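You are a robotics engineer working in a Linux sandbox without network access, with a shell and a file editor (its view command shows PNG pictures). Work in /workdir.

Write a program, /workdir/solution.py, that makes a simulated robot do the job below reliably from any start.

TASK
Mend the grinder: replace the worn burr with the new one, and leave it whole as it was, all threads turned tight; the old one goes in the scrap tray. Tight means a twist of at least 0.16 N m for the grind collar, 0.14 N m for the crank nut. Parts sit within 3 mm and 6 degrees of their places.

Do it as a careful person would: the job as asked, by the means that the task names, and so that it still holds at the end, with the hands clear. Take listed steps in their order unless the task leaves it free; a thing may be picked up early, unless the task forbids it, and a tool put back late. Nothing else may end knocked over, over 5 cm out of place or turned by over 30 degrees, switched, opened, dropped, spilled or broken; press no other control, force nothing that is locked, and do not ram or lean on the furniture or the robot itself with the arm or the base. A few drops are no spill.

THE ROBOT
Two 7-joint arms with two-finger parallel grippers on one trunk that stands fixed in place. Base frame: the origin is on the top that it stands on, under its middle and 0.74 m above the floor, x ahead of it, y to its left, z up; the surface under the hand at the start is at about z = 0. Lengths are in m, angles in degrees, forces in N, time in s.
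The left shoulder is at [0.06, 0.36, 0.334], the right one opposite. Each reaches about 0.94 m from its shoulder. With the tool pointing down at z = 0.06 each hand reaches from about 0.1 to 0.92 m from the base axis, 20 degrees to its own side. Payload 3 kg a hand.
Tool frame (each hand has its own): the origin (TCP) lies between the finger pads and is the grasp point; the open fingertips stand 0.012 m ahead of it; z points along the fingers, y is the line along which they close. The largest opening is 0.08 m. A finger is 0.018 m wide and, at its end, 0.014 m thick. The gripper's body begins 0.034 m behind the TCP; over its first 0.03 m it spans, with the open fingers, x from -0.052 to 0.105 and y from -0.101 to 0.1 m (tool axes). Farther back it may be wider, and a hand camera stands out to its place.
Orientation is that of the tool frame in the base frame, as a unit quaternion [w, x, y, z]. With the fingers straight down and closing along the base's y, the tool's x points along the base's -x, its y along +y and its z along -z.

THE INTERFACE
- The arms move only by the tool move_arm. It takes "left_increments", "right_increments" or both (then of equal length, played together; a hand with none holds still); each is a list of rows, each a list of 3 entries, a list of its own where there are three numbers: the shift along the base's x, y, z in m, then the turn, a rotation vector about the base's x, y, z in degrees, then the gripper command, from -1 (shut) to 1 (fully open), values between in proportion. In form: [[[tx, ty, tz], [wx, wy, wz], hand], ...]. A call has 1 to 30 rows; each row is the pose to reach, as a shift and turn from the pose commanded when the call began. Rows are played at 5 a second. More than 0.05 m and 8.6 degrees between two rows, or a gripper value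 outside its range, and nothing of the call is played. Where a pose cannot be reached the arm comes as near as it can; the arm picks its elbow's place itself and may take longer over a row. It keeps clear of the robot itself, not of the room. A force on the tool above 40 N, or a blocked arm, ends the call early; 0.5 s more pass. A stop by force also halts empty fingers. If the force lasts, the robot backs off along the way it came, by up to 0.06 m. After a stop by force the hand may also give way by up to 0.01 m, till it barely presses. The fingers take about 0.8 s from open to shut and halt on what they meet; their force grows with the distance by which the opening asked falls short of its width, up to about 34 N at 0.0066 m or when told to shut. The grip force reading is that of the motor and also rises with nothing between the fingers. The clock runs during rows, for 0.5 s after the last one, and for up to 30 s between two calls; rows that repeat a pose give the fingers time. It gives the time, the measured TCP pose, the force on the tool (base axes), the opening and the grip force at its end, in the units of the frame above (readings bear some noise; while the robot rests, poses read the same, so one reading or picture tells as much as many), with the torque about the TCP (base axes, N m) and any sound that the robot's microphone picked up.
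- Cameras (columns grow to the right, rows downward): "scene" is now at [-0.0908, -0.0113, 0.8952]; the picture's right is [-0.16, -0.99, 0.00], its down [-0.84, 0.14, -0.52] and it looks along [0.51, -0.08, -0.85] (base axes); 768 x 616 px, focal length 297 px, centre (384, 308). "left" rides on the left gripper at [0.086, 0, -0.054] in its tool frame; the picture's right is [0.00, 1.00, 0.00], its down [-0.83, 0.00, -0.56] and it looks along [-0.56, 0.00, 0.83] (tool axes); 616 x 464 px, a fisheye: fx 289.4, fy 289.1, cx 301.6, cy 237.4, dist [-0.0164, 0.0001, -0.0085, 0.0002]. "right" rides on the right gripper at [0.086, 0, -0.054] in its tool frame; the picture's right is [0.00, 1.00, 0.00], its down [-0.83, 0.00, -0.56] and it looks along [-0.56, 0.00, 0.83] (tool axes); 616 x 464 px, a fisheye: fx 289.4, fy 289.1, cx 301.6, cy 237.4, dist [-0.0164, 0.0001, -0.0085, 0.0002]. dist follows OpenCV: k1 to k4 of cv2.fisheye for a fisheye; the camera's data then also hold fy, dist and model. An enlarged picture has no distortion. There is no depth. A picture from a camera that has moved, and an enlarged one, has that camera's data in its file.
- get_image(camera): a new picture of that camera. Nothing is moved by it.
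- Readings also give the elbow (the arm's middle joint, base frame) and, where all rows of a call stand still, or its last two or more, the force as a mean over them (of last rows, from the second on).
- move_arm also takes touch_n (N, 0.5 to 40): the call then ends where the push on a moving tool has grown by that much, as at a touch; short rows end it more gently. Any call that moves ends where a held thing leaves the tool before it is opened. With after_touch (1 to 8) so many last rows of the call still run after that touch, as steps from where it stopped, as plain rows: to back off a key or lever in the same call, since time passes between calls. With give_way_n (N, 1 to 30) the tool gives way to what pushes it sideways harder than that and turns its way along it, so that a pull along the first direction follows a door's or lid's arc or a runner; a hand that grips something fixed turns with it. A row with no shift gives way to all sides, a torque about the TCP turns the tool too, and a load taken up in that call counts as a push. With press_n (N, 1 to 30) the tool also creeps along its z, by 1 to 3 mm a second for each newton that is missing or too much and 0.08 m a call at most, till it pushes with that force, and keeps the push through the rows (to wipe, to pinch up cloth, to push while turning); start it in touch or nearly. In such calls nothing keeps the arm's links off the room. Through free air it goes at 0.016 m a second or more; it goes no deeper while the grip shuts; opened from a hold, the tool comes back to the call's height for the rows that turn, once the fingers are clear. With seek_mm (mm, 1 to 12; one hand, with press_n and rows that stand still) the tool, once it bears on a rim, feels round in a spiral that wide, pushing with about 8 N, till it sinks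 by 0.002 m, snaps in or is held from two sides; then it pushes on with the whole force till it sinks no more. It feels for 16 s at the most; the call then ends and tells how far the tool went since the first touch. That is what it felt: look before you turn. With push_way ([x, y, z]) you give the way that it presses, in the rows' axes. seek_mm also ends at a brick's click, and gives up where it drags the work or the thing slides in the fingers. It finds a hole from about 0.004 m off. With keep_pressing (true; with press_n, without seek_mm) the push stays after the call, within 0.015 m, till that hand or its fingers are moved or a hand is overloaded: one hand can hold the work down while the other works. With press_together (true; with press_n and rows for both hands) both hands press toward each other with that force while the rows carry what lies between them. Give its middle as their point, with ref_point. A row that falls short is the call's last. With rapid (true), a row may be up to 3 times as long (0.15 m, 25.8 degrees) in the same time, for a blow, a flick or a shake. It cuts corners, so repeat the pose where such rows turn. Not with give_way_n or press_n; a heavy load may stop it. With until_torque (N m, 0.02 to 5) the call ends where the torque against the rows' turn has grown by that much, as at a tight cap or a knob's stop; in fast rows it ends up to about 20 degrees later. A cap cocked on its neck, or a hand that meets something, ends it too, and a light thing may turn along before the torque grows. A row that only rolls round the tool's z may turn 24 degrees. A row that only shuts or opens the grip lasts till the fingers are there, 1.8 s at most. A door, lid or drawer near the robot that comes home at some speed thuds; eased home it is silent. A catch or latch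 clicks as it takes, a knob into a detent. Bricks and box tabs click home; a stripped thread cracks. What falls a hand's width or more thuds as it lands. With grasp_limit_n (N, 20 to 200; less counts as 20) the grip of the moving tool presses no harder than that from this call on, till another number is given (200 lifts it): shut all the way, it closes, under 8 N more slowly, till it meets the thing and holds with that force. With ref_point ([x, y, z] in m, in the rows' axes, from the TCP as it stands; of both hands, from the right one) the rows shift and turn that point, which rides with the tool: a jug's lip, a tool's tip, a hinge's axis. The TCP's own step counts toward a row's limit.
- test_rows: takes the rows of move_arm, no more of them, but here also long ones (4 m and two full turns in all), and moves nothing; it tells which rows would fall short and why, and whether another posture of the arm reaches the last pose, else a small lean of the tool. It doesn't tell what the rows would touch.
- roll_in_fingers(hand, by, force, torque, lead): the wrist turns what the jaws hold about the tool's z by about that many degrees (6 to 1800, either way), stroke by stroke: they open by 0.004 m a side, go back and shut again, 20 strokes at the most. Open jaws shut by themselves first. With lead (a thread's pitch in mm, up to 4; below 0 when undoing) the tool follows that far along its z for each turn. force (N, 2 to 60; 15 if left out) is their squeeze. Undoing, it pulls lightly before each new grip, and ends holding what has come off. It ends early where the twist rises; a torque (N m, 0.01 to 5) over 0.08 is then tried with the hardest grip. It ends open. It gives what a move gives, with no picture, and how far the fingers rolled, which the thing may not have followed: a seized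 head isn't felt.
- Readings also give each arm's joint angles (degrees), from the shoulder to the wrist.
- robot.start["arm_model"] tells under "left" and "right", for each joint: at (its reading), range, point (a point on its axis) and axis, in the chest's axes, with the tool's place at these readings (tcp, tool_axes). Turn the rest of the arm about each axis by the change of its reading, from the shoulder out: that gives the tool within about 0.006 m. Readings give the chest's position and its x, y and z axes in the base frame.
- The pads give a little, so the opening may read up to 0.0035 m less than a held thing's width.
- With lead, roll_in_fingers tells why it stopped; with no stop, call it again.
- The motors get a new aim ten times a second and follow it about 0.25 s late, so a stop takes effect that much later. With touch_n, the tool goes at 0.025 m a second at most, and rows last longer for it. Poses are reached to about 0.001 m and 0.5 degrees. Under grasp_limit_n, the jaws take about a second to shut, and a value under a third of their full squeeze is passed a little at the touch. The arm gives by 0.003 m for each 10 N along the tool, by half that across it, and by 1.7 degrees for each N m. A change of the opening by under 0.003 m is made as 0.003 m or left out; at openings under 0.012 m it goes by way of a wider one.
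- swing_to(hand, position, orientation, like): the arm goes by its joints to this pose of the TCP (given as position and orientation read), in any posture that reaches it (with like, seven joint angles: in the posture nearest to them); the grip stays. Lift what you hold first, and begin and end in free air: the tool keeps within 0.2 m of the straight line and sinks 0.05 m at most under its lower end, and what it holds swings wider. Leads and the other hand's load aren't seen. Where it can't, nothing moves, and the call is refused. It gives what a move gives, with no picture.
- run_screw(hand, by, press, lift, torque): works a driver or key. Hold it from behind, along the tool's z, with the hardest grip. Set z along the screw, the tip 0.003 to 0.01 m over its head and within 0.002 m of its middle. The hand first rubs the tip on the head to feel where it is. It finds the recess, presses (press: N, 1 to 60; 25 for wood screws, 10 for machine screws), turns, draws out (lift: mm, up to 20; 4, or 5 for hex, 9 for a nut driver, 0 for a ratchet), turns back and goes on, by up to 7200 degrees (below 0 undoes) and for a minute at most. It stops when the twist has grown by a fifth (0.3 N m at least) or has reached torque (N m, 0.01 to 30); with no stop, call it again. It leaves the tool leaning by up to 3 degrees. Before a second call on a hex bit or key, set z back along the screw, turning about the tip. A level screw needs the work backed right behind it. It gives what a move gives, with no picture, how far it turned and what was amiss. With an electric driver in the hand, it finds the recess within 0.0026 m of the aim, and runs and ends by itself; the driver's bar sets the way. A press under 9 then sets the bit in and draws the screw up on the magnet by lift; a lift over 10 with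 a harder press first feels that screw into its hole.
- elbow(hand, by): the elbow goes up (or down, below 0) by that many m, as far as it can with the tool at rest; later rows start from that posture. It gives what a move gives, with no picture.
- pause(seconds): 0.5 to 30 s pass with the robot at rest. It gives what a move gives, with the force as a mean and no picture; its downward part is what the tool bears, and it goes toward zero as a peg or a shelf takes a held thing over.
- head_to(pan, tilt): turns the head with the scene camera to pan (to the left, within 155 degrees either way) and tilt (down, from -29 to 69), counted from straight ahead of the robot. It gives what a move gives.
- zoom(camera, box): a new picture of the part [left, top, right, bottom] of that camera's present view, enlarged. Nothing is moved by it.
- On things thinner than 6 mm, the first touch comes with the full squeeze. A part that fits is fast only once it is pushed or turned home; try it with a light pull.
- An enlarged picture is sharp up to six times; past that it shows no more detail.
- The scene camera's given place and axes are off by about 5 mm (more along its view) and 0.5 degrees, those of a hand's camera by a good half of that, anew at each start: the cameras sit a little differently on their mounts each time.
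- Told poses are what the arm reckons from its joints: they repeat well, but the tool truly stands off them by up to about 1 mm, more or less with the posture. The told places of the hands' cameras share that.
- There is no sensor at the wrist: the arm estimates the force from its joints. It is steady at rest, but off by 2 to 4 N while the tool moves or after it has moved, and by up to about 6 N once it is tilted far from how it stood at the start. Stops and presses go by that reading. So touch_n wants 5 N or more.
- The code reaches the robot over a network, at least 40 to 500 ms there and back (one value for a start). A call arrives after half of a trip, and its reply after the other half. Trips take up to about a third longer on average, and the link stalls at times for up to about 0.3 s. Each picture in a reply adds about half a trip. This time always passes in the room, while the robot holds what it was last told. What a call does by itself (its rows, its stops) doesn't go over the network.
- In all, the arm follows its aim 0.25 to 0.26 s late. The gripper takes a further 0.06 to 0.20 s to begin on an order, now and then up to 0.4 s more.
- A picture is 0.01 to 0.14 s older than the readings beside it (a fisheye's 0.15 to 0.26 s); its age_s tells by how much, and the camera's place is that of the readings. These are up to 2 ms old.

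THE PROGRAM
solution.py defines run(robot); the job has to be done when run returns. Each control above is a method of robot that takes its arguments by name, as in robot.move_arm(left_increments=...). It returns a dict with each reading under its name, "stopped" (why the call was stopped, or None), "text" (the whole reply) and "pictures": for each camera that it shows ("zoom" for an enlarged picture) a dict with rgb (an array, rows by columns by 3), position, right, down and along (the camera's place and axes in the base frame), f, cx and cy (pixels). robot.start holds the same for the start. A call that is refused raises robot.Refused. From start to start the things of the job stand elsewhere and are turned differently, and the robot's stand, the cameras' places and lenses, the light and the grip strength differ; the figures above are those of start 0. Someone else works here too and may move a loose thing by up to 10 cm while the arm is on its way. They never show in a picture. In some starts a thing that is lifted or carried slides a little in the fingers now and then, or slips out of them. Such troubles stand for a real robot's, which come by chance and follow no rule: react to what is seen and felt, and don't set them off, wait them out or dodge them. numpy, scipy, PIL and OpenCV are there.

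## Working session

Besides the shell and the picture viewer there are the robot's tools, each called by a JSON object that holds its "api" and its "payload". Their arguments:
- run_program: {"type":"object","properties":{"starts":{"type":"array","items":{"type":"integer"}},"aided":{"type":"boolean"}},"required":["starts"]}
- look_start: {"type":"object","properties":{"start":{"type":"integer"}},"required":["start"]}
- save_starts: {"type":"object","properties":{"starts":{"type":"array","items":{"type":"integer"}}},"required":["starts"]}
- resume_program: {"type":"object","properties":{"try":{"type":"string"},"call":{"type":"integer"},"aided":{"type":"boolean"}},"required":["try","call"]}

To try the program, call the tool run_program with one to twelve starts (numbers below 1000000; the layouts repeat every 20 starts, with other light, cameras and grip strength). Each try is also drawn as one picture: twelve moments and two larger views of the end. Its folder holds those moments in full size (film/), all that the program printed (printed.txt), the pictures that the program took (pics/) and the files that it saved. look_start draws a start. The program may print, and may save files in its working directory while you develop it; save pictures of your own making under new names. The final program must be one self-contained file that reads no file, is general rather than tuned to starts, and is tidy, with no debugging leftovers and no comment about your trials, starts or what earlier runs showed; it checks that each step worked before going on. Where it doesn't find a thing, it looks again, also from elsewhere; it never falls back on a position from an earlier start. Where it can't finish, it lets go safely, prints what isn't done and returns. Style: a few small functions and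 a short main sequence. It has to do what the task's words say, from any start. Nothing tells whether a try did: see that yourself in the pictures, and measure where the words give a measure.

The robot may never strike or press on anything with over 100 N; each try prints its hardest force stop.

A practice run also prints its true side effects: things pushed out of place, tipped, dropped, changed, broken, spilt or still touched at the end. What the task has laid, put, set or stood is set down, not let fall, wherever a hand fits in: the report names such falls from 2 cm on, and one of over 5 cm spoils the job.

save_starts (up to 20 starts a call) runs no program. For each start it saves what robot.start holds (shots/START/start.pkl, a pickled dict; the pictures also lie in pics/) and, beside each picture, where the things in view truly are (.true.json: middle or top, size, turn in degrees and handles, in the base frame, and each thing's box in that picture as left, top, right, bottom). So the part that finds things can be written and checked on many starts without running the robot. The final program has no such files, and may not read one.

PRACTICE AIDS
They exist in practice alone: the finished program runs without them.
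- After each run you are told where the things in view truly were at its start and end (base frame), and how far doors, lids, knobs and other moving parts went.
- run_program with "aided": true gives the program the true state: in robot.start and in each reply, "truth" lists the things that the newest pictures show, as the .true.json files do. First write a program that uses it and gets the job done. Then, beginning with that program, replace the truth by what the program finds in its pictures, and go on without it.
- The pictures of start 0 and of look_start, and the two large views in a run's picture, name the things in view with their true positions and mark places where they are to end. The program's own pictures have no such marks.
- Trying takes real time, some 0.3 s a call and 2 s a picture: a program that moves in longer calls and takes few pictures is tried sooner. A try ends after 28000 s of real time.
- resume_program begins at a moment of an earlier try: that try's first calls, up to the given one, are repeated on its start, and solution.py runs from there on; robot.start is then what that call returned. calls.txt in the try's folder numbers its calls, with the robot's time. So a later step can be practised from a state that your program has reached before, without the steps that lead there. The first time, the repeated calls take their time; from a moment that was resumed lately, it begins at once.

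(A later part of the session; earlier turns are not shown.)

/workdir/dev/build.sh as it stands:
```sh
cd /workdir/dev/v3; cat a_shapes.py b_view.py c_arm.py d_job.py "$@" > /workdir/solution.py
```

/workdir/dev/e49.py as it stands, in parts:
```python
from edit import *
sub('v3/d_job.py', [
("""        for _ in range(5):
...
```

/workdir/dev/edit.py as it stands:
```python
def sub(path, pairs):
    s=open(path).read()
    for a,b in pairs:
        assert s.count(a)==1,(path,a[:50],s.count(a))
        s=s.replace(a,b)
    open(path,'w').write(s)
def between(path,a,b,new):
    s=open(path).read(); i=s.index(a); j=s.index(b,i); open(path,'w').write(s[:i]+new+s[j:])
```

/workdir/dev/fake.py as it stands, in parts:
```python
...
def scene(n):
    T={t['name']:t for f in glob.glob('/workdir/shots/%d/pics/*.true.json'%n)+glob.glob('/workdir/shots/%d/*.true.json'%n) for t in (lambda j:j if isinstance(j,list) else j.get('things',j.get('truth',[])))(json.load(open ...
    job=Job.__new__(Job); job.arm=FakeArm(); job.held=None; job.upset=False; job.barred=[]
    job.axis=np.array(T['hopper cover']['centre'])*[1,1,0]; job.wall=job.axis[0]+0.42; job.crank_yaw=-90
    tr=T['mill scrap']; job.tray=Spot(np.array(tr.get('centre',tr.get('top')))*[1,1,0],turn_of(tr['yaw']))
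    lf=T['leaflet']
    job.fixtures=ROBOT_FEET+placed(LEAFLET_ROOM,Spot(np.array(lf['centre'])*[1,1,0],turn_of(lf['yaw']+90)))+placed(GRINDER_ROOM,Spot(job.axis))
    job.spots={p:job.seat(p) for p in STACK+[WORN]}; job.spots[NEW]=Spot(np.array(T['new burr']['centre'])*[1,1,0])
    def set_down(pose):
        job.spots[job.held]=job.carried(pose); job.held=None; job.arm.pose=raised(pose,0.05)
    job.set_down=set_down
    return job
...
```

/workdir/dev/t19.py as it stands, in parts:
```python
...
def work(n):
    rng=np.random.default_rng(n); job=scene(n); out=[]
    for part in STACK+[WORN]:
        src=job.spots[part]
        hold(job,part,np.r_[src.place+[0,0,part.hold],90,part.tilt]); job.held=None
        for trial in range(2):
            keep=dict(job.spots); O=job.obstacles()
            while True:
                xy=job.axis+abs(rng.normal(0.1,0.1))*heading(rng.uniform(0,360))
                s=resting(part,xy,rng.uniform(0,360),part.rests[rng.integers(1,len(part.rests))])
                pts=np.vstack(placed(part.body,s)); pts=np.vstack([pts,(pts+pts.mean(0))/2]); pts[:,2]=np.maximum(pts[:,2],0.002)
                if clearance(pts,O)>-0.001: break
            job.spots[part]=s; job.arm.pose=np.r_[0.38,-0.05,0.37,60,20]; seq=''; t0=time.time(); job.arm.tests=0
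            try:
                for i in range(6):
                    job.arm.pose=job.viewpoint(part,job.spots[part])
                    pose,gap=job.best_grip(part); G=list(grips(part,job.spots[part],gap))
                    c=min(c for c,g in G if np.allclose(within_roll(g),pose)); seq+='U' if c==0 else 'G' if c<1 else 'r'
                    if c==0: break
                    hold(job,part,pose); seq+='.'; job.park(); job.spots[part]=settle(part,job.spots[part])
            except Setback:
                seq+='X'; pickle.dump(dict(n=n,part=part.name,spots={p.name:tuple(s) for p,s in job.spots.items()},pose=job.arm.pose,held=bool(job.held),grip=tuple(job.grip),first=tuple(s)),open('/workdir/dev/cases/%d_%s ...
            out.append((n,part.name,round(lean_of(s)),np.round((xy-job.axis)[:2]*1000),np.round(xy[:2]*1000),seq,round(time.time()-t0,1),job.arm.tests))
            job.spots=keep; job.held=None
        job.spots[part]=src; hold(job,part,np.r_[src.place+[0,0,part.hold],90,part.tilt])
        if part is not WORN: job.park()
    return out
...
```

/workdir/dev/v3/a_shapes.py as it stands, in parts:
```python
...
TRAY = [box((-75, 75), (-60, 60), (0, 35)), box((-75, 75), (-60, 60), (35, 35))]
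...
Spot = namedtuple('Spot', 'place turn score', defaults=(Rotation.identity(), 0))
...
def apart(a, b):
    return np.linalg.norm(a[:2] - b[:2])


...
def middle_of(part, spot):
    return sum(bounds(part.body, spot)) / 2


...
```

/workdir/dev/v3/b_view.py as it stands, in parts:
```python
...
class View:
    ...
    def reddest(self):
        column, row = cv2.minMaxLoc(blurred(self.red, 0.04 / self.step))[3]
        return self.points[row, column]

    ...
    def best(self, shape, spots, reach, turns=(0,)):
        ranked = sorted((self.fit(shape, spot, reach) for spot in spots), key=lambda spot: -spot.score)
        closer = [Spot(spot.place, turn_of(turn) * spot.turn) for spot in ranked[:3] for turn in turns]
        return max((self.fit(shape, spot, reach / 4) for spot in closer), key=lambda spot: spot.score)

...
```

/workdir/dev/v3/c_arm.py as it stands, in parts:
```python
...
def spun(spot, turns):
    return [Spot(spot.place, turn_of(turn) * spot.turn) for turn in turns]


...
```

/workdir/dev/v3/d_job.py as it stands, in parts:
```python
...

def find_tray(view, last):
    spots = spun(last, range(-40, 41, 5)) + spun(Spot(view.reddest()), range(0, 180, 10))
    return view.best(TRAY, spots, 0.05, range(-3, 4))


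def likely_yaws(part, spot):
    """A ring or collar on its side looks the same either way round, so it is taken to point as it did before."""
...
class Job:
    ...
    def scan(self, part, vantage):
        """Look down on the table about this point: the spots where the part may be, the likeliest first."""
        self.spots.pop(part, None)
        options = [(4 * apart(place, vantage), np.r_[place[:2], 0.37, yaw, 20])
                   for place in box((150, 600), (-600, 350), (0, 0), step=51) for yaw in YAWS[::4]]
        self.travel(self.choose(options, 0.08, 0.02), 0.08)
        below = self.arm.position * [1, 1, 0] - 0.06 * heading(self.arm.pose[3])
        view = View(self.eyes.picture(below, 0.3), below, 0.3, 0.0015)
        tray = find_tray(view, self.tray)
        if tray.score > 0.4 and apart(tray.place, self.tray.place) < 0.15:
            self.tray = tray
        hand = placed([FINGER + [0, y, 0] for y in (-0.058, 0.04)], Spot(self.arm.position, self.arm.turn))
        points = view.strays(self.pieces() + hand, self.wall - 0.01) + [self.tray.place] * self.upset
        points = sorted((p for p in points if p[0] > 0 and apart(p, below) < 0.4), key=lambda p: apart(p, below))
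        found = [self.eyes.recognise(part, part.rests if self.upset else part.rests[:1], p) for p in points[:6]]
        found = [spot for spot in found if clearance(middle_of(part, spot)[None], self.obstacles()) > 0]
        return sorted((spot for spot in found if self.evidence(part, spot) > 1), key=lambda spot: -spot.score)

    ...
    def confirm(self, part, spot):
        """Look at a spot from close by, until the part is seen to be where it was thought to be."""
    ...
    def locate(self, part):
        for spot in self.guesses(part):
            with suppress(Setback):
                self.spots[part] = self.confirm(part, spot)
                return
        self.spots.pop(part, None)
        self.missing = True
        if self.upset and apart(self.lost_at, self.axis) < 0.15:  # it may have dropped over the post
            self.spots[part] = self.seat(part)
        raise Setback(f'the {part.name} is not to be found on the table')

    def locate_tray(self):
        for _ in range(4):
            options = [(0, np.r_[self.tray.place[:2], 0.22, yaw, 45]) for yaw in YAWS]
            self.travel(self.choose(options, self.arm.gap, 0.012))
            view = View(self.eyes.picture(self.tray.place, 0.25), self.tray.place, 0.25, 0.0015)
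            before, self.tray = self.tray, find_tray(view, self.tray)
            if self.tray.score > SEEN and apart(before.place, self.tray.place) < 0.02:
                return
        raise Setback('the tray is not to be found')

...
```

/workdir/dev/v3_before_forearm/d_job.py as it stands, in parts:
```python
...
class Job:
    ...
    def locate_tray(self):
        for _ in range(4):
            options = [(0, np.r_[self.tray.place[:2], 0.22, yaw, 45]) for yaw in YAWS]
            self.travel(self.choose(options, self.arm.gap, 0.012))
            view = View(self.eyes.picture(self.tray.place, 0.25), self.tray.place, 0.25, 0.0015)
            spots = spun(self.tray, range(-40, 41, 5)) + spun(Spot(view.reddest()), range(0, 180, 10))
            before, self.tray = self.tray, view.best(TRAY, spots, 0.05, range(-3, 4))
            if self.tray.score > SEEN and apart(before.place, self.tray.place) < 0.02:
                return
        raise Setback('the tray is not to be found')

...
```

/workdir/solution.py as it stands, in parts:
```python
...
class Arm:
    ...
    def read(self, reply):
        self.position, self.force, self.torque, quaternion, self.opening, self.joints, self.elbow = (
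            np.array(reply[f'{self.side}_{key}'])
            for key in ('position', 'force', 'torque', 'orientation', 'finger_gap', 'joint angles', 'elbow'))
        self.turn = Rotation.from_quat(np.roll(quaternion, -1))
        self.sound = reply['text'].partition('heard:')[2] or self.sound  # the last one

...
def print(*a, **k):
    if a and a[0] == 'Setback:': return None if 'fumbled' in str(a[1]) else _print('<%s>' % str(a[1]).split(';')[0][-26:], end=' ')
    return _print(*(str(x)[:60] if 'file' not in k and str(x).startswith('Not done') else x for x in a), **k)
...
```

```bash
cd /workdir/dev && cat > e50.py <<'EOF'
from edit import *
sub('v3/d_job.py', [
('''def find_tray(view, last):
    spots = spun(last, range(-40, 41, 5)) + spun(Spot(view.reddest()), range(0, 180, 10))
    return view.best(TRAY, spots, 0.05, range(-3, 4))


''', ''),
("""        tray = find_tray(view, self.tray)
        if tray.score > 0.4 and apart(tray.place, self.tray.place) < 0.15:
            self.tray = tray
""", ""),
("""            before, self.tray = self.tray, find_tray(view, self.tray)
""", """            spots = spun(self.tray, range(-40, 41, 5)) + spun(Spot(view.reddest()), range(0, 180, 10))
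            before, self.tray = self.tray, view.best(TRAY, spots, 0.05, range(-3, 4))
"""),
("""                self.spots[part] = self.confirm(part, spot)
                return
""", """                self.spots[part] = self.confirm(part, spot)
                if self.upset and apart(middle_of(part, spot), self.tray.place) < 0.2:  # the tray is loose, too
                    self.locate_tray()
                return
"""),
])
EOF
python e50.py; sed -i 's/job.upset=False; job.barred=\[\]/job.upset=job.missing=False; job.barred=[]/' fake.py; cd ..; grep -n 'insert hopper cover' -A12 runs/032_start121/log.txt | cut -c1-230 | head -30; grep -n 'hopper cover' runs/032_start121/log.txt | grep -v '>>' | cut -c1-220 | tail -14
```

```text
384:1043.7 c746 >> insert hopper cover
385-1047.0 c747      move {'touch_n': 6} stopped in row 2 (right hand): the force on the tool changed by as much as  [] [ 0.3699 -0.0004  0.1739] [-1.1 -0.4  1.6] Tz 0.08 gap 0.0556
386-1050.1 c750      move {'touch_n': 6} stopped in row 1 (right hand): the force on the tool changed by as much as  [] [ 0.3701 -0.0002  0.1718] [-1.3 -0.2  3.4] Tz 0.05 gap 0.0556
387-1055.9 c751      move {'press_n': 8, 'seek_mm': 4, 'push_way': [0, 0, -1]} stopped in row 4 (right hand): it sank and bears again, or is held from two ['the right tool went since the first touch: [0.0002, -0.0015, -0.0002]'] [
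388-1057.0 c752      move {'touch_n': 6} stopped in row 1 (right hand): the force on the tool changed by as much as  [] [ 0.3703 -0.0019  0.1714] [0.  1.3 1.6] Tz 0.09 gap 0.0556
389-1061.8 c753      move {'press_n': 8, 'seek_mm': 4, 'push_way': [0, 0, -1]} stopped in row 4 (right hand): it sank and bears again, or is held from two ['the right tool went since the first touch: [0.0001, 0.0012, -0.0003]'] [ 
390-1062.8 c754      move {'touch_n': 6} stopped in row 1 (right hand): the force on the tool changed by as much as  [] [ 0.3703 -0.0004  0.1709] [ 0.1 -0.3  2.1] Tz -0.01 gap 0.0556
391:1062.8 c754 !! insert hopper cover the hopper cover does not go in [ 0.3703 -0.0004  0.1709] [91.7008 -0.406 ]
392-1062.8 c754 !! mount hopper cover the hopper cover does not go in [ 0.3703 -0.0004  0.1709] [91.7008 -0.406 ]
393-1062.8 c754 >> free_hand 
394-1068.4 c757 >> park 
395-1068.4 c757    landing  -> (0.0205 0) [0.0s] 
396-1068.4 c759    choose 0.077 0.025 -> [0.3819, -0.1622, 0.0205, 71.5743, 0.0] [0.8s] 
397-1079.4 c766      move {'touch_n': 6} stopped in row 10 (right hand): the force on the tool changed by as much as [] [ 0.3823 -0.1615  0.0256] [-1.4  0.5  1.9] Tz 0.06 gap 0.0556
398-1080.6 c767      move {'touch_n': 6} stopped in row 3 (right hand): the force on the tool changed by as much as  [] [ 0.382  -0.1613  0.0257] [0.  0.  1.3] Tz 0.0 gap 0.0556
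399-1083.0 c769 >> mount hopper cover
400-1083.0 c769 >> locate hopper cover
401-1083.0 c771    choose 0.077 0.012 -> [0.3819, -0.1622, 0.063, 60.0, 25.0] [0.1s] 
402-1088.4 c777      pic 110 get_image tcp [ 0.3818 -0.1621  0.0631] mount [ 0.0004 -0.0399 -0.0951]
403-1088.4 c777    recognise hopper cover [0.3819, -0.1622, 0.009] 0.02 -> Spot([ 382.5 -161.     0. ] ypr[0. 0. 0.] 0.78) [0.2s] TRUE [[0.382, -0.161, 0.01], 174.0, 0, [0.0, 0.019]]
--
411:1106.9 c795 >> insert hopper cover
412-1110.5 c796      move {'touch_n': 6} stopped in row 2 (right hand): the force on the tool changed by as much as  [] [0.3706 0.0002 0.1655] [ 0.  -0.3  2.5] Tz 0.07 gap 0.0564
413-1113.1 c798 >> mount crank
414-1113.1 c798 >> locate crank
415-1113.1 c800    choose 0.0435 0.012 -> [0.3105, -0.2595, 0.089, 40.0, 45.0] [0.1s] 
416-1120.1 c806      pic 113 get_image tcp [ 0.3105 -0.2596  0.0888] mount [ 0.0004 -0.0399 -0.0951]
417-1120.1 c807      pic 114 zoom tcp [ 0.3105 -0.2596  0.0888] mount [ 0.0004 -0.0399 -0.0951]
418-1120.1 c807    find crank Spot([ 310.5 -259.5   -0. ] ypr[-138.1    0.   110.9] 0.00) 0.02 15 -> Spot([ 310.5 -259.9   -0. ] ypr[-138.6    0.   110.4] 0.63) [0.5s] TRUE [[0.282, -0.285, 0.021], -138.0, 2, [-0.003, 0.045]]
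419-1120.1 c807    confirm crank Spot([ 310.5 -259.5   -0. ] ypr[-138.1    0.   110.9] 0.00) -> Spot([ 310.5 -259.9   -0. ] ypr[-138.6    0.   110.4] 0.63) [0.6s] 
342: 944.9 c663    confirm hopper cover Spot([ 381.6 -456.7   31.4] ypr[-135.    90.    83.7] 0.00) -> Spot([ 376.6 -458.1   28.7] ypr[90.  90.  83.5] 0.50) [1.4s] 
347: 958.2 c673 !! mount hopper cover stopped in row 2 (right hand): the held thing left the tool; the commanded pose is now the measured one [ 0.3788 -0.4428  0.0815] [83.1874 54.9762]
357: 971.6 c686    recognise hopper cover [0.3616, -0.4405, 0.0] -> Spot([ 356.8 -451.8   28.7] ypr[135.  90.  82.] 0.87) [0.3s] TRUE [[0.359, -0.445, 0.029], 173.0, 90, [-0.009, 0.067]]
361: 979.6 c695    recognise hopper cover [0.3585, -0.4427, 0.0287] 0.02 -> Spot([ 357.4 -453.6   28.7] ypr[135.  90.  82.] 0.76) [0.2s] TRUE [[0.359, -0.445, 0.029], 173.0, 90, [-0.009, 0.067]]
364: 979.6 c697    find hopper cover Spot([ 357.4 -453.6   28.7] ypr[135.  90.  82.] 0.76) 0.02 15 -> Spot([ 357.3 -454.2   28.7] ypr[135.   90.   82.5] 0.58) [0.4s] TRUE [[0.359, -0.445, 0.029], 173.0, 90, [-0.009, 0.06
365: 979.6 c697    confirm hopper cover Spot([ 356.8 -451.8   28.7] ypr[135.  90.  82.] 0.87) -> Spot([ 357.3 -454.2   28.7] ypr[135.   90.   82.5] 0.58) [0.7s] 
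376:1023.7 c728    recognise hopper cover [0.3818, -0.1599, 0.009] 0.02 -> Spot([ 381.4 -160.1    0. ] ypr[0. 0. 0.] 0.79) [0.2s] TRUE [[0.381, -0.159, 0.01], 150.0, 0, [0.0, 0.019]]
379:1023.7 c730    find hopper cover Spot([ 381.4 -160.1    0. ] ypr[0. 0. 0.] 0.79) 0.02 15 -> Spot([ 381.3 -160.1    0. ] ypr[0. 0. 0.] 0.90) [0.0s] TRUE [[0.381, -0.159, 0.01], 150.0, 0, [0.0, 0.019]]
380:1023.7 c730    confirm hopper cover Spot([ 381.8 -159.9    0. ] ypr[91.6  0.  81. ] 0.00) -> Spot([ 381.3 -160.1    0. ] ypr[0. 0. 0.] 0.90) [0.4s] 
391:1062.8 c754 !! insert hopper cover the hopper cover does not go in [ 0.3703 -0.0004  0.1709] [91.7008 -0.406 ]
392:1062.8 c754 !! mount hopper cover the hopper cover does not go in [ 0.3703 -0.0004  0.1709] [91.7008 -0.406 ]
403:1088.4 c777    recognise hopper cover [0.3819, -0.1622, 0.009] 0.02 -> Spot([ 382.5 -161.     0. ] ypr[0. 0. 0.] 0.78) [0.2s] TRUE [[0.382, -0.161, 0.01], 174.0, 0, [0.0, 0.019]]
406:1088.4 c779    find hopper cover Spot([ 382.5 -161.     0. ] ypr[0. 0. 0.] 0.78) 0.02 15 -> Spot([ 382.2 -161.     0. ] ypr[0. 0. 0.] 0.91) [0.0s] TRUE [[0.382, -0.161, 0.01], 174.0, 0, [0.0, 0.019]]
407:1088.4 c779    confirm hopper cover Spot([ 381.9 -162.2    0. ] ypr[21.6  0.  10.8] 0.00) -> Spot([ 382.2 -161.     0. ] ypr[0. 0. 0.] 0.91) [0.3s] 
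```

```bash
cd /workdir/dev && sed -e 's/for trial in range(2):/for trial in range(3*(part is CRANK)):/; s/part.rests\[rng.integers(1,len(part.rests))\]/part.rests[-1]/' t19.py > t19c.py && timeout 500 python t19c.py 6 | grep -v '{}'; cd .. && sh dev/build.sh && python - <<'EOF'
import ast
src=open('/workdir/solution.py').read(); t=ast.parse(src)
print(len(src.splitlines()), max(map(len,src.splitlines())))
names={n.id for n in ast.walk(t) if isinstance(n,ast.Name) and isinstance(n.ctx,ast.Load)}|{n.attr for n in ast.walk(t) if isinstance(n,ast.Attribute) and isinstance(n.ctx,ast.Load)}
for n in ast.walk(t):
    if isinstance(n,(ast.FunctionDef,ast.ClassDef)) and n.name not in names: print('unused',n.name)
    if isinstance(n,ast.Name) and isinstance(n.ctx,ast.Store) and n.id not in names: print('unused',n.id)
    if isinstance(n,ast.Attribute) and isinstance(n.ctx,ast.Store) and n.attr not in names: print('unused attr',n.attr)
import builtins
stored={n.id for n in ast.walk(t) if isinstance(n,ast.Name) and isinstance(n.ctx,ast.Store)}|{n.name for n in ast.walk(t) if isinstance(n,(ast.FunctionDef,ast.ClassDef))}|{a.arg for a in ast.walk(t) if isinstance(a,ast.arg)}|{(a.asname or a.name) for a in ast.walk(t) if isinstance(a,ast.alias)}|set(dir(builtins))|{h.name for h in ast.walk(t) if isinstance(h,ast.ExceptHandler)}
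print('undefined',{n.id for n in ast.walk(t) if isinstance(n,ast.Name)}-stored)
EOF
```

```text
crank {'r.G.G.U': 4, 'r.G.U': 4, 'G.r.G.U': 4, 'r.r.G.U': 1, 'G.G.U': 3, 'r.G.r.G.U': 2}
time [ 7.    9.43 11.9 ] tests [22.  51.9 87. ]
1108 120
unused run
unused __init__
unused __init__
unused __init__
unused __init__
unused _
unused _
unused _
unused _
unused _
unused _
unused _
unused _
unused _
unused _
unused _
unused _
unused _
unused _
unused _
unused _
undefined set()
```

```bash
cd /workdir && cp solution.py dev/clean_033.py
```

```text
(no output)
```

{"api": "run_program", "payload": {"starts": [200,201,202,203,204,205,206,207,208,209,210,211]}}

```text
start 200: the program ran to its end; ended at 900 s after 559 calls; force stops 0; side effects: none; picture: runs/033_start200/film.png
truly, at the start (base frame, m): new burr middle [0.276, -0.24, 0.052], turned -50.0 degrees; hopper cover middle [0.37, -0.1, 0.155], turned -90.0 degrees; grinder crank middle [0.37, -0.138, 0.188], turned -90.0 degrees; grind collar middle [0.37, -0.1, 0.101], turned -90.0 degrees; copper hopper middle [0.37, -0.1, 0.131], turned -90.0 degrees; crank nut middle [0.37, -0.1, 0.189], turned -90.0 degrees; mill scrap top [0.287, 0.09, 0.004], turned -90.0 degrees; leaflet middle [0.593, -0.372, 0.133], turned -109.0 degrees
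truly, at the end (base frame, m): new burr middle [0.37, -0.1, 0.128], turned 30.0 degrees; hopper cover middle [0.37, -0.1, 0.155], turned -91.0 degrees; grinder crank middle [0.37, -0.138, 0.188], turned -91.0 degrees; grind collar middle [0.37, -0.1, 0.101], turned -17.0 degrees; copper hopper middle [0.37, -0.1, 0.131], turned -86.0 degrees; crank nut middle [0.37, -0.1, 0.189], turned 35.0 degrees; worn burr middle [0.29, 0.091, 0.056], turned -110.0 degrees; mill scrap top [0.287, 0.09, 0.004], turned -90.0 degrees; scrap tray middle [0.287, 0.09, 0.018], turned -90.0 degrees; leaflet middle [0.593, -0.372, 0.133], turned -109.0 degrees
The grinder is mended.

start 201: the program ran to its end; ended at 873 s after 564 calls; force stops 0; side effects: none; picture: runs/033_start201/film.png
truly, at the start (base frame, m): new burr middle [0.223, -0.244, 0.052], turned 174.0 degrees; hopper cover middle [0.37, 0.0, 0.155], turned -90.0 degrees; grinder crank middle [0.37, -0.038, 0.188], turned -90.0 degrees; grind collar middle [0.37, 0.0, 0.101], turned -90.0 degrees; copper hopper middle [0.37, 0.0, 0.131], turned -90.0 degrees; crank nut middle [0.37, 0.0, 0.189], turned -90.0 degrees; worn burr middle [0.37, 0.0, 0.128], turned -90.0 degrees; mill scrap top [0.441, 0.25, 0.004], turned -62.0 degrees; leaflet middle [0.609, -0.261, 0.133], turned -90.0 degrees
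truly, at the end (base frame, m): new burr middle [0.37, 0.0, 0.128], turned -150.0 degrees; hopper cover middle [0.37, 0.0, 0.155], turned -93.0 degrees; grinder crank middle [0.371, -0.038, 0.188], turned -90.0 degrees; grind collar middle [0.37, 0.0, 0.101], turned 82.0 degrees; copper hopper middle [0.37, 0.0, 0.131], turned -121.0 degrees; crank nut middle [0.37, 0.0, 0.189], turned 50.0 degrees; worn burr middle [0.441, 0.252, 0.056], turned -10.0 degrees; mill scrap top [0.441, 0.25, 0.004], turned -62.0 degrees; scrap tray middle [0.441, 0.25, 0.018], turned -62.0 degrees; leaflet middle [0.609, -0.261, 0.133], turned -90.0 degrees
The grinder is mended.

start 202: the program ran to its end; ended at 860 s after 539 calls; force stops 0; side effects: none; picture: runs/033_start202/film.png
truly, at the start (base frame, m): new burr middle [0.392, -0.12, 0.052], turned 82.0 degrees; hopper cover middle [0.37, 0.0, 0.155], turned -90.0 degrees; grinder crank middle [0.37, -0.038, 0.188], turned -90.0 degrees; grind collar middle [0.37, 0.0, 0.101], turned -90.0 degrees; copper hopper middle [0.37, 0.0, 0.131], turned -90.0 degrees; crank nut middle [0.37, 0.0, 0.189], turned -90.0 degrees; mill scrap top [0.527, 0.251, 0.004], turned -78.0 degrees; leaflet middle [0.641, -0.284, 0.133], turned -96.0 degrees; scrap tray middle [0.527, 0.251, 0.018], turned -78.0 degrees
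truly, at the end (base frame, m): new burr middle [0.37, 0.0, 0.128], turned -150.0 degrees; hopper cover middle [0.37, 0.0, 0.155], turned -90.0 degrees; grinder crank middle [0.371, -0.038, 0.189], turned -90.0 degrees; grind collar middle [0.37, 0.0, 0.101], turned -70.0 degrees; copper hopper middle [0.37, 0.0, 0.131], turned -93.0 degrees; crank nut middle [0.37, 0.0, 0.189], turned 42.0 degrees; worn burr middle [0.527, 0.254, 0.056], turned -19.0 degrees; mill scrap top [0.527, 0.251, 0.004], turned -78.0 degrees
The grinder is mended.

start 203: the program ran to its end; ended at 1100 s after 603 calls; force stops 0; side effects: none; picture: runs/033_start203/film.png
truly, at the start (base frame, m): new burr middle [0.293, -0.278, 0.052], turned 117.0 degrees; hopper cover middle [0.32, -0.1, 0.155], turned -90.0 degrees; grinder crank middle [0.32, -0.138, 0.188], turned -90.0 degrees; grind collar middle [0.32, -0.1, 0.101], turned -90.0 degrees; copper hopper middle [0.32, -0.1, 0.131], turned -90.0 degrees; crank nut middle [0.32, -0.1, 0.189], turned -90.0 degrees; mill scrap top [0.402, 0.139, 0.004], turned -93.0 degrees; leaflet middle [0.511, -0.448, 0.133], turned -103.0 degrees
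truly, at the end (base frame, m): new burr middle [0.32, -0.1, 0.128], turned 150.0 degrees; hopper cover middle [0.32, -0.1, 0.155], turned -92.0 degrees; grinder crank middle [0.32, -0.138, 0.188], turned -91.0 degrees; grind collar middle [0.32, -0.1, 0.101], turned -12.0 degrees; copper hopper middle [0.32, -0.1, 0.131], turned -95.0 degrees; crank nut middle [0.32, -0.1, 0.189], turned 11.0 degrees; worn burr middle [0.401, 0.14, 0.056], turned -21.0 degrees; mill scrap top [0.402, 0.139, 0.004], turned -93.0 degrees; scrap tray middle [0.402, 0.139, 0.018], turned -93.0 degrees
Setback: stopped in row 1 (right hand): the held thing left the tool; the commanded pose is now the measured one
The grinder is mended.

start 204: the program ran to its end; ended at 937 s after 540 calls; force stops 0; side effects: none; picture: runs/033_start204/film.png
truly, at the start (base frame, m): new burr middle [0.411, -0.182, 0.052], turned 151.0 degrees; hopper cover middle [0.37, 0.05, 0.155], turned -90.0 degrees; grinder crank middle [0.37, 0.012, 0.188], turned -90.0 degrees; grind collar middle [0.37, 0.05, 0.101], turned -90.0 degrees; copper hopper middle [0.37, 0.05, 0.131], turned -90.0 degrees; crank nut middle [0.37, 0.05, 0.189], turned -90.0 degrees; worn burr middle [0.37, 0.05, 0.128], turned -90.0 degrees; mill scrap top [0.314, 0.265, 0.004], turned -90.0 degrees; leaflet middle [0.609, -0.265, 0.133], turned -98.0 degrees; scrap tray middle [0.314, 0.265, 0.018], turned -90.0 degrees
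truly, at the end (base frame, m): new burr middle [0.37, 0.05, 0.128], turned 151.0 degrees; hopper cover middle [0.37, 0.05, 0.155], turned -110.0 degrees; grinder crank middle [0.371, 0.012, 0.188], turned -89.0 degrees; grind collar middle [0.37, 0.05, 0.101], turned -25.0 degrees; copper hopper middle [0.37, 0.05, 0.131], turned -26.0 degrees; crank nut middle [0.37, 0.05, 0.189], turned 52.0 degrees; worn burr middle [0.313, 0.264, 0.056], turned 170.0 degrees; mill scrap top [0.314, 0.265, 0.004], turned -90.0 degrees; scrap tray middle [0.314, 0.265, 0.018], turned -90.0 degrees
The grinder is mended.

start 205: the program ran to its end; ended at 974 s after 543 calls; force stops 0; side effects: none; picture: runs/033_start205/film.png
truly, at the start (base frame, m): new burr middle [0.406, -0.209, 0.052], turned 168.0 degrees; hopper cover middle [0.37, -0.1, 0.155], turned -90.0 degrees; grinder crank middle [0.37, -0.138, 0.188], turned -90.0 degrees; grind collar middle [0.37, -0.1, 0.101], turned -90.0 degrees; copper hopper middle [0.37, -0.1, 0.131], turned -90.0 degrees; crank nut middle [0.37, -0.1, 0.189], turned -90.0 degrees; mill scrap top [0.448, 0.117, 0.004], turned -80.0 degrees; scrap tray middle [0.448, 0.117, 0.018], turned -80.0 degrees
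truly, at the end (base frame, m): new burr middle [0.37, -0.099, 0.128], turned -31.0 degrees; hopper cover middle [0.37, -0.099, 0.155], turned -91.0 degrees; grinder crank middle [0.37, -0.138, 0.188], turned -91.0 degrees; grind collar middle [0.37, -0.1, 0.101], turned -29.0 degrees; copper hopper middle [0.37, -0.1, 0.131], turned -95.0 degrees; crank nut middle [0.37, -0.1, 0.189], turned 29.0 degrees; worn burr middle [0.449, 0.118, 0.056], turned -60.0 degrees; mill scrap top [0.448, 0.117, 0.004], turned -80.0 degrees; scrap tray middle [0.448, 0.117, 0.018], turned -80.0 degrees
The grinder is mended.

start 206: the program ran to its end; ended at 920 s after 537 calls; force stops 0; side effects: none; picture: runs/033_start206/film.png
truly, at the start (base frame, m): new burr middle [0.117, -0.19, 0.052], turned -101.0 degrees; hopper cover middle [0.32, -0.05, 0.155], turned -90.0 degrees; grinder crank middle [0.32, -0.088, 0.188], turned -90.0 degrees; grind collar middle [0.32, -0.05, 0.101], turned -90.0 degrees; copper hopper middle [0.32, -0.05, 0.131], turned -90.0 degrees; crank nut middle [0.32, -0.05, 0.189], turned -90.0 degrees; mill scrap top [0.364, 0.181, 0.004], turned -118.0 degrees; leaflet middle [0.536, -0.283, 0.133], turned -99.0 degrees
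truly, at the end (base frame, m): hopper cover middle [0.32, -0.05, 0.155], turned -12.0 degrees; grinder crank middle [0.32, -0.088, 0.188], turned -90.0 degrees; grind collar middle [0.32, -0.05, 0.101], turned -24.0 degrees; copper hopper middle [0.32, -0.05, 0.131], turned -76.0 degrees; crank nut middle [0.32, -0.05, 0.189], turned 27.0 degrees; worn burr middle [0.365, 0.182, 0.056], turned 170.0 degrees; mill scrap top [0.364, 0.181, 0.004], turned -118.0 degrees; leaflet middle [0.536, -0.283, 0.133], turned -99.0 degrees; scrap tray middle [0.364, 0.181, 0.018], turned -118.0 degrees
The grinder is mended.

start 207: the program ran to its end; ended at 948 s after 586 calls; force stops 0; side effects: none; picture: runs/033_start207/film.png
truly, at the start (base frame, m): new burr middle [0.275, 0.019, 0.052], turned -39.0 degrees; hopper cover middle [0.32, -0.05, 0.155], turned -90.0 degrees; grinder crank middle [0.32, -0.088, 0.188], turned -90.0 degrees; grind collar middle [0.32, -0.05, 0.101], turned -90.0 degrees; copper hopper middle [0.32, -0.05, 0.131], turned -90.0 degrees; crank nut middle [0.32, -0.05, 0.189], turned -90.0 degrees; worn burr middle [0.32, -0.05, 0.128], turned -90.0 degrees; mill scrap top [0.355, 0.25, 0.004], turned -88.0 degrees; leaflet middle [0.496, -0.336, 0.133], turned -82.0 degrees
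truly, at the end (base frame, m): new burr middle [0.32, -0.05, 0.128], turned -30.0 degrees; hopper cover middle [0.32, -0.05, 0.155], turned -88.0 degrees; grinder crank middle [0.32, -0.088, 0.188], turned -90.0 degrees; grind collar middle [0.32, -0.05, 0.101], turned 46.0 degrees; copper hopper middle [0.32, -0.05, 0.131], turned -82.0 degrees; crank nut middle [0.32, -0.05, 0.189], turned -69.0 degrees; worn burr middle [0.354, 0.25, 0.056], turned 160.0 degrees; mill scrap top [0.355, 0.25, 0.004], turned -88.0 degrees; leaflet middle [0.496, -0.336, 0.133], turned -82.0 degrees
Setback: the hand met something over the grind collar
The grinder is mended.

start 208: the program ran to its end; ended at 902 s after 546 calls; force stops 0; side effects: none; picture: runs/033_start208/film.png
truly, at the start (base frame, m): new burr middle [0.282, -0.133, 0.052], turned -174.0 degrees; hopper cover middle [0.42, -0.1, 0.155], turned -90.0 degrees; grinder crank middle [0.42, -0.138, 0.188], turned -90.0 degrees; grind collar middle [0.42, -0.1, 0.101], turned -90.0 degrees; copper hopper middle [0.42, -0.1, 0.131], turned -90.0 degrees; crank nut middle [0.42, -0.1, 0.189], turned -90.0 degrees; worn burr middle [0.42, -0.1, 0.128], turned -90.0 degrees; mill scrap top [0.543, 0.21, 0.004], turned -90.0 degrees; leaflet middle [0.632, -0.411, 0.133], turned -79.0 degrees; scrap tray middle [0.543, 0.21, 0.018], turned -90.0 degrees
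truly, at the end (base frame, m): new burr middle [0.42, -0.1, 0.128], turned 150.0 degrees; hopper cover middle [0.42, -0.1, 0.155], turned -91.0 degrees; grinder crank middle [0.42, -0.138, 0.188], turned -91.0 degrees; grind collar middle [0.42, -0.1, 0.101], turned 77.0 degrees; copper hopper middle [0.42, -0.1, 0.131], turned -93.0 degrees; crank nut middle [0.42, -0.1, 0.189], turned 44.0 degrees; worn burr middle [0.543, 0.211, 0.056], turned -22.0 degrees; mill scrap top [0.543, 0.21, 0.004], turned -90.0 degrees
The grinder is mended.

start 209: the program ran to its end; ended at 1040 s after 752 calls; force stops 0; side effects: none; picture: runs/033_start209/film.png
truly, at the start (base frame, m): new burr middle [0.118, -0.193, 0.052], turned 59.0 degrees; hopper cover middle [0.37, -0.05, 0.155], turned -90.0 degrees; grinder crank middle [0.37, -0.088, 0.188], turned -90.0 degrees; grind collar middle [0.37, -0.05, 0.101], turned -90.0 degrees; copper hopper middle [0.37, -0.05, 0.131], turned -90.0 degrees; crank nut middle [0.37, -0.05, 0.189], turned -90.0 degrees; mill scrap top [0.505, 0.149, 0.004], turned -94.0 degrees; leaflet middle [0.564, -0.331, 0.133], turned -92.0 degrees; scrap tray middle [0.505, 0.149, 0.018], turned -94.0 degrees
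truly, at the end (base frame, m): new burr middle [0.37, -0.05, 0.128], turned 150.0 degrees; hopper cover middle [0.37, -0.05, 0.155], turned -74.0 degrees; grinder crank middle [0.371, -0.088, 0.188], turned -90.0 degrees; grind collar middle [0.37, -0.05, 0.101], turned -25.0 degrees; copper hopper middle [0.37, -0.05, 0.131], turned -86.0 degrees; crank nut middle [0.37, -0.05, 0.189], turned -56.0 degrees; worn burr middle [0.507, 0.15, 0.056], turned -41.0 degrees; mill scrap top [0.505, 0.149, 0.004], turned -94.0 degrees; scrap tray middle [0.505, 0.149, 0.018], turned -94.0 degrees; leaflet middle [0.564, -0.331, 0.133], turned -92.0 degrees
Setback: stopped in row 2 (right hand): the held thing left the tool; the commanded pose is now the measured one
The grinder is mended.

start 210: the program ran to its end; ended at 1426 s after 887 calls; force stops 0; side effects: none; picture: runs/033_start210/film.png
truly, at the start (base frame, m): new burr middle [0.359, 0.065, 0.052], turned -89.0 degrees; hopper cover middle [0.27, 0.05, 0.155], turned -90.0 degrees; grinder crank middle [0.27, 0.012, 0.188], turned -90.0 degrees; grind collar middle [0.27, 0.05, 0.101], turned -90.0 degrees; copper hopper middle [0.27, 0.05, 0.131], turned -90.0 degrees; crank nut middle [0.27, 0.05, 0.189], turned -90.0 degrees; worn burr middle [0.27, 0.05, 0.128], turned -90.0 degrees; mill scrap top [0.371, 0.292, 0.004], turned -78.0 degrees; leaflet middle [0.505, -0.241, 0.133], turned -76.0 degrees; scrap tray middle [0.371, 0.292, 0.018], turned -78.0 degrees
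truly, at the end (base frame, m): new burr middle [0.27, 0.05, 0.128], turned -30.0 degrees; hopper cover middle [0.27, 0.05, 0.155], turned -7.0 degrees; grinder crank middle [0.27, 0.012, 0.188], turned -90.0 degrees; grind collar middle [0.27, 0.05, 0.101], turned -10.0 degrees; copper hopper middle [0.27, 0.05, 0.131], turned -90.0 degrees; crank nut middle [0.27, 0.05, 0.189], turned 55.0 degrees; worn burr middle [0.371, 0.292, 0.056], turned 158.0 degrees; mill scrap top [0.371, 0.292, 0.004], turned -78.0 degrees; scrap tray middle [0.371, 0.292, 0.018], turned -78.0 degrees
Setback: there is no free way
Setback: stopped in row 7 (right hand): the held thing left the tool; the commanded pose is now the measured one
Setback: the arm fell short
The grinder is mended.

start 211: the program ran to its end; ended at 931 s after 573 calls; force stops 0; side effects: none; picture: runs/033_start211/film.png
truly, at the start (base frame, m): new burr middle [0.339, 0.004, 0.052], turned 167.0 degrees; hopper cover middle [0.27, -0.05, 0.155], turned -90.0 degrees; grinder crank middle [0.27, -0.088, 0.188], turned -90.0 degrees; grind collar middle [0.27, -0.05, 0.101], turned -90.0 degrees; copper hopper middle [0.27, -0.05, 0.131], turned -90.0 degrees; crank nut middle [0.27, -0.05, 0.189], turned -90.0 degrees; mill scrap top [0.322, 0.268, 0.004], turned -80.0 degrees; leaflet middle [0.54, -0.382, 0.133], turned -92.0 degrees; scrap tray middle [0.322, 0.268, 0.018], turned -80.0 degrees
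truly, at the end (base frame, m): new burr middle [0.27, -0.05, 0.128], turned -151.0 degrees; hopper cover middle [0.27, -0.05, 0.155], turned -92.0 degrees; grinder crank middle [0.27, -0.088, 0.188], turned -91.0 degrees; grind collar middle [0.27, -0.05, 0.101], turned -15.0 degrees; copper hopper middle [0.27, -0.05, 0.131], turned -109.0 degrees; crank nut middle [0.27, -0.05, 0.189], turned 47.0 degrees; worn burr middle [0.323, 0.266, 0.056], turned 169.0 degrees; mill scrap top [0.322, 0.268, 0.004], turned -80.0 degrees
The grinder is mended.
```

```bash
cd /workdir; cmp solution.py dev/clean_033.py && echo same; ls runs/033_start210 | head; ls runs/033_start210/pics | wc -l; cat runs/033_start210/printed.txt; awk '{print $4}' runs/033_start210/calls.txt | sort | uniq -c; grep -n 'swing_to\|elbow' runs/033_start210/calls.txt | tr '\n' ';'
```

```text
same
calls.txt
film
film.png
pics
printed.txt
solution.py
150
Setback: there is no free way
Setback: stopped in row 7 (right hand): the held thing left the tool; the commanded pose is now the measured one
Setback: the arm fell short
The grinder is mended.
      3 elbow
     39 get_image
      1 head_to
    467 move_arm
     75 pause
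    269 test_rows
     33 zoom
750:750 1167.4 s elbow;752:752 1171.5 s elbow;851:851 1322.6 s elbow;
```

View /workdir/runs/033_start210/film.png

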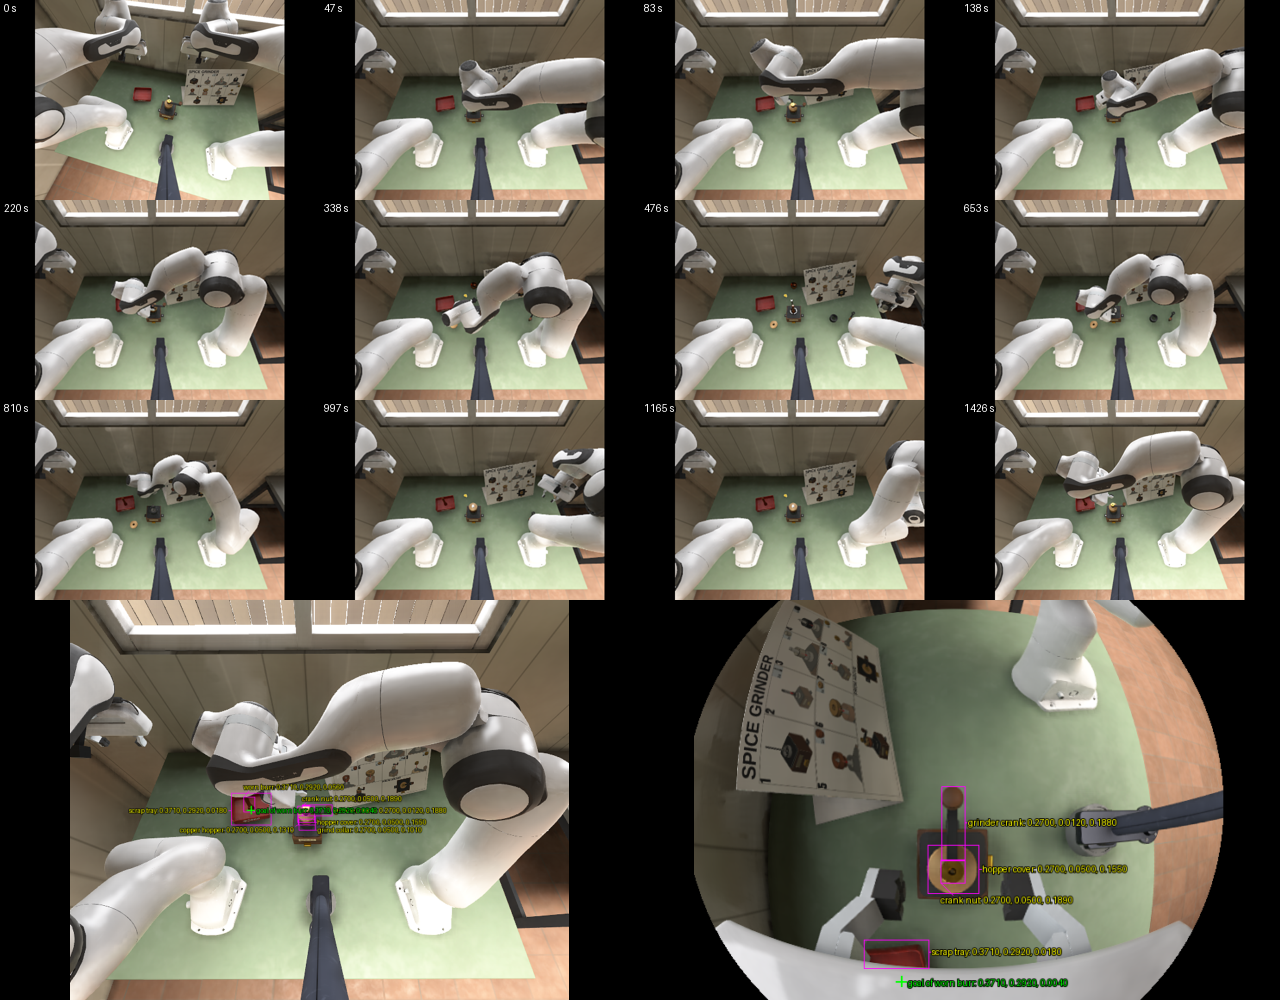

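```bash
cd /workdir && sh dev/build.sh z_dev.py
```

```text
(no output)
```

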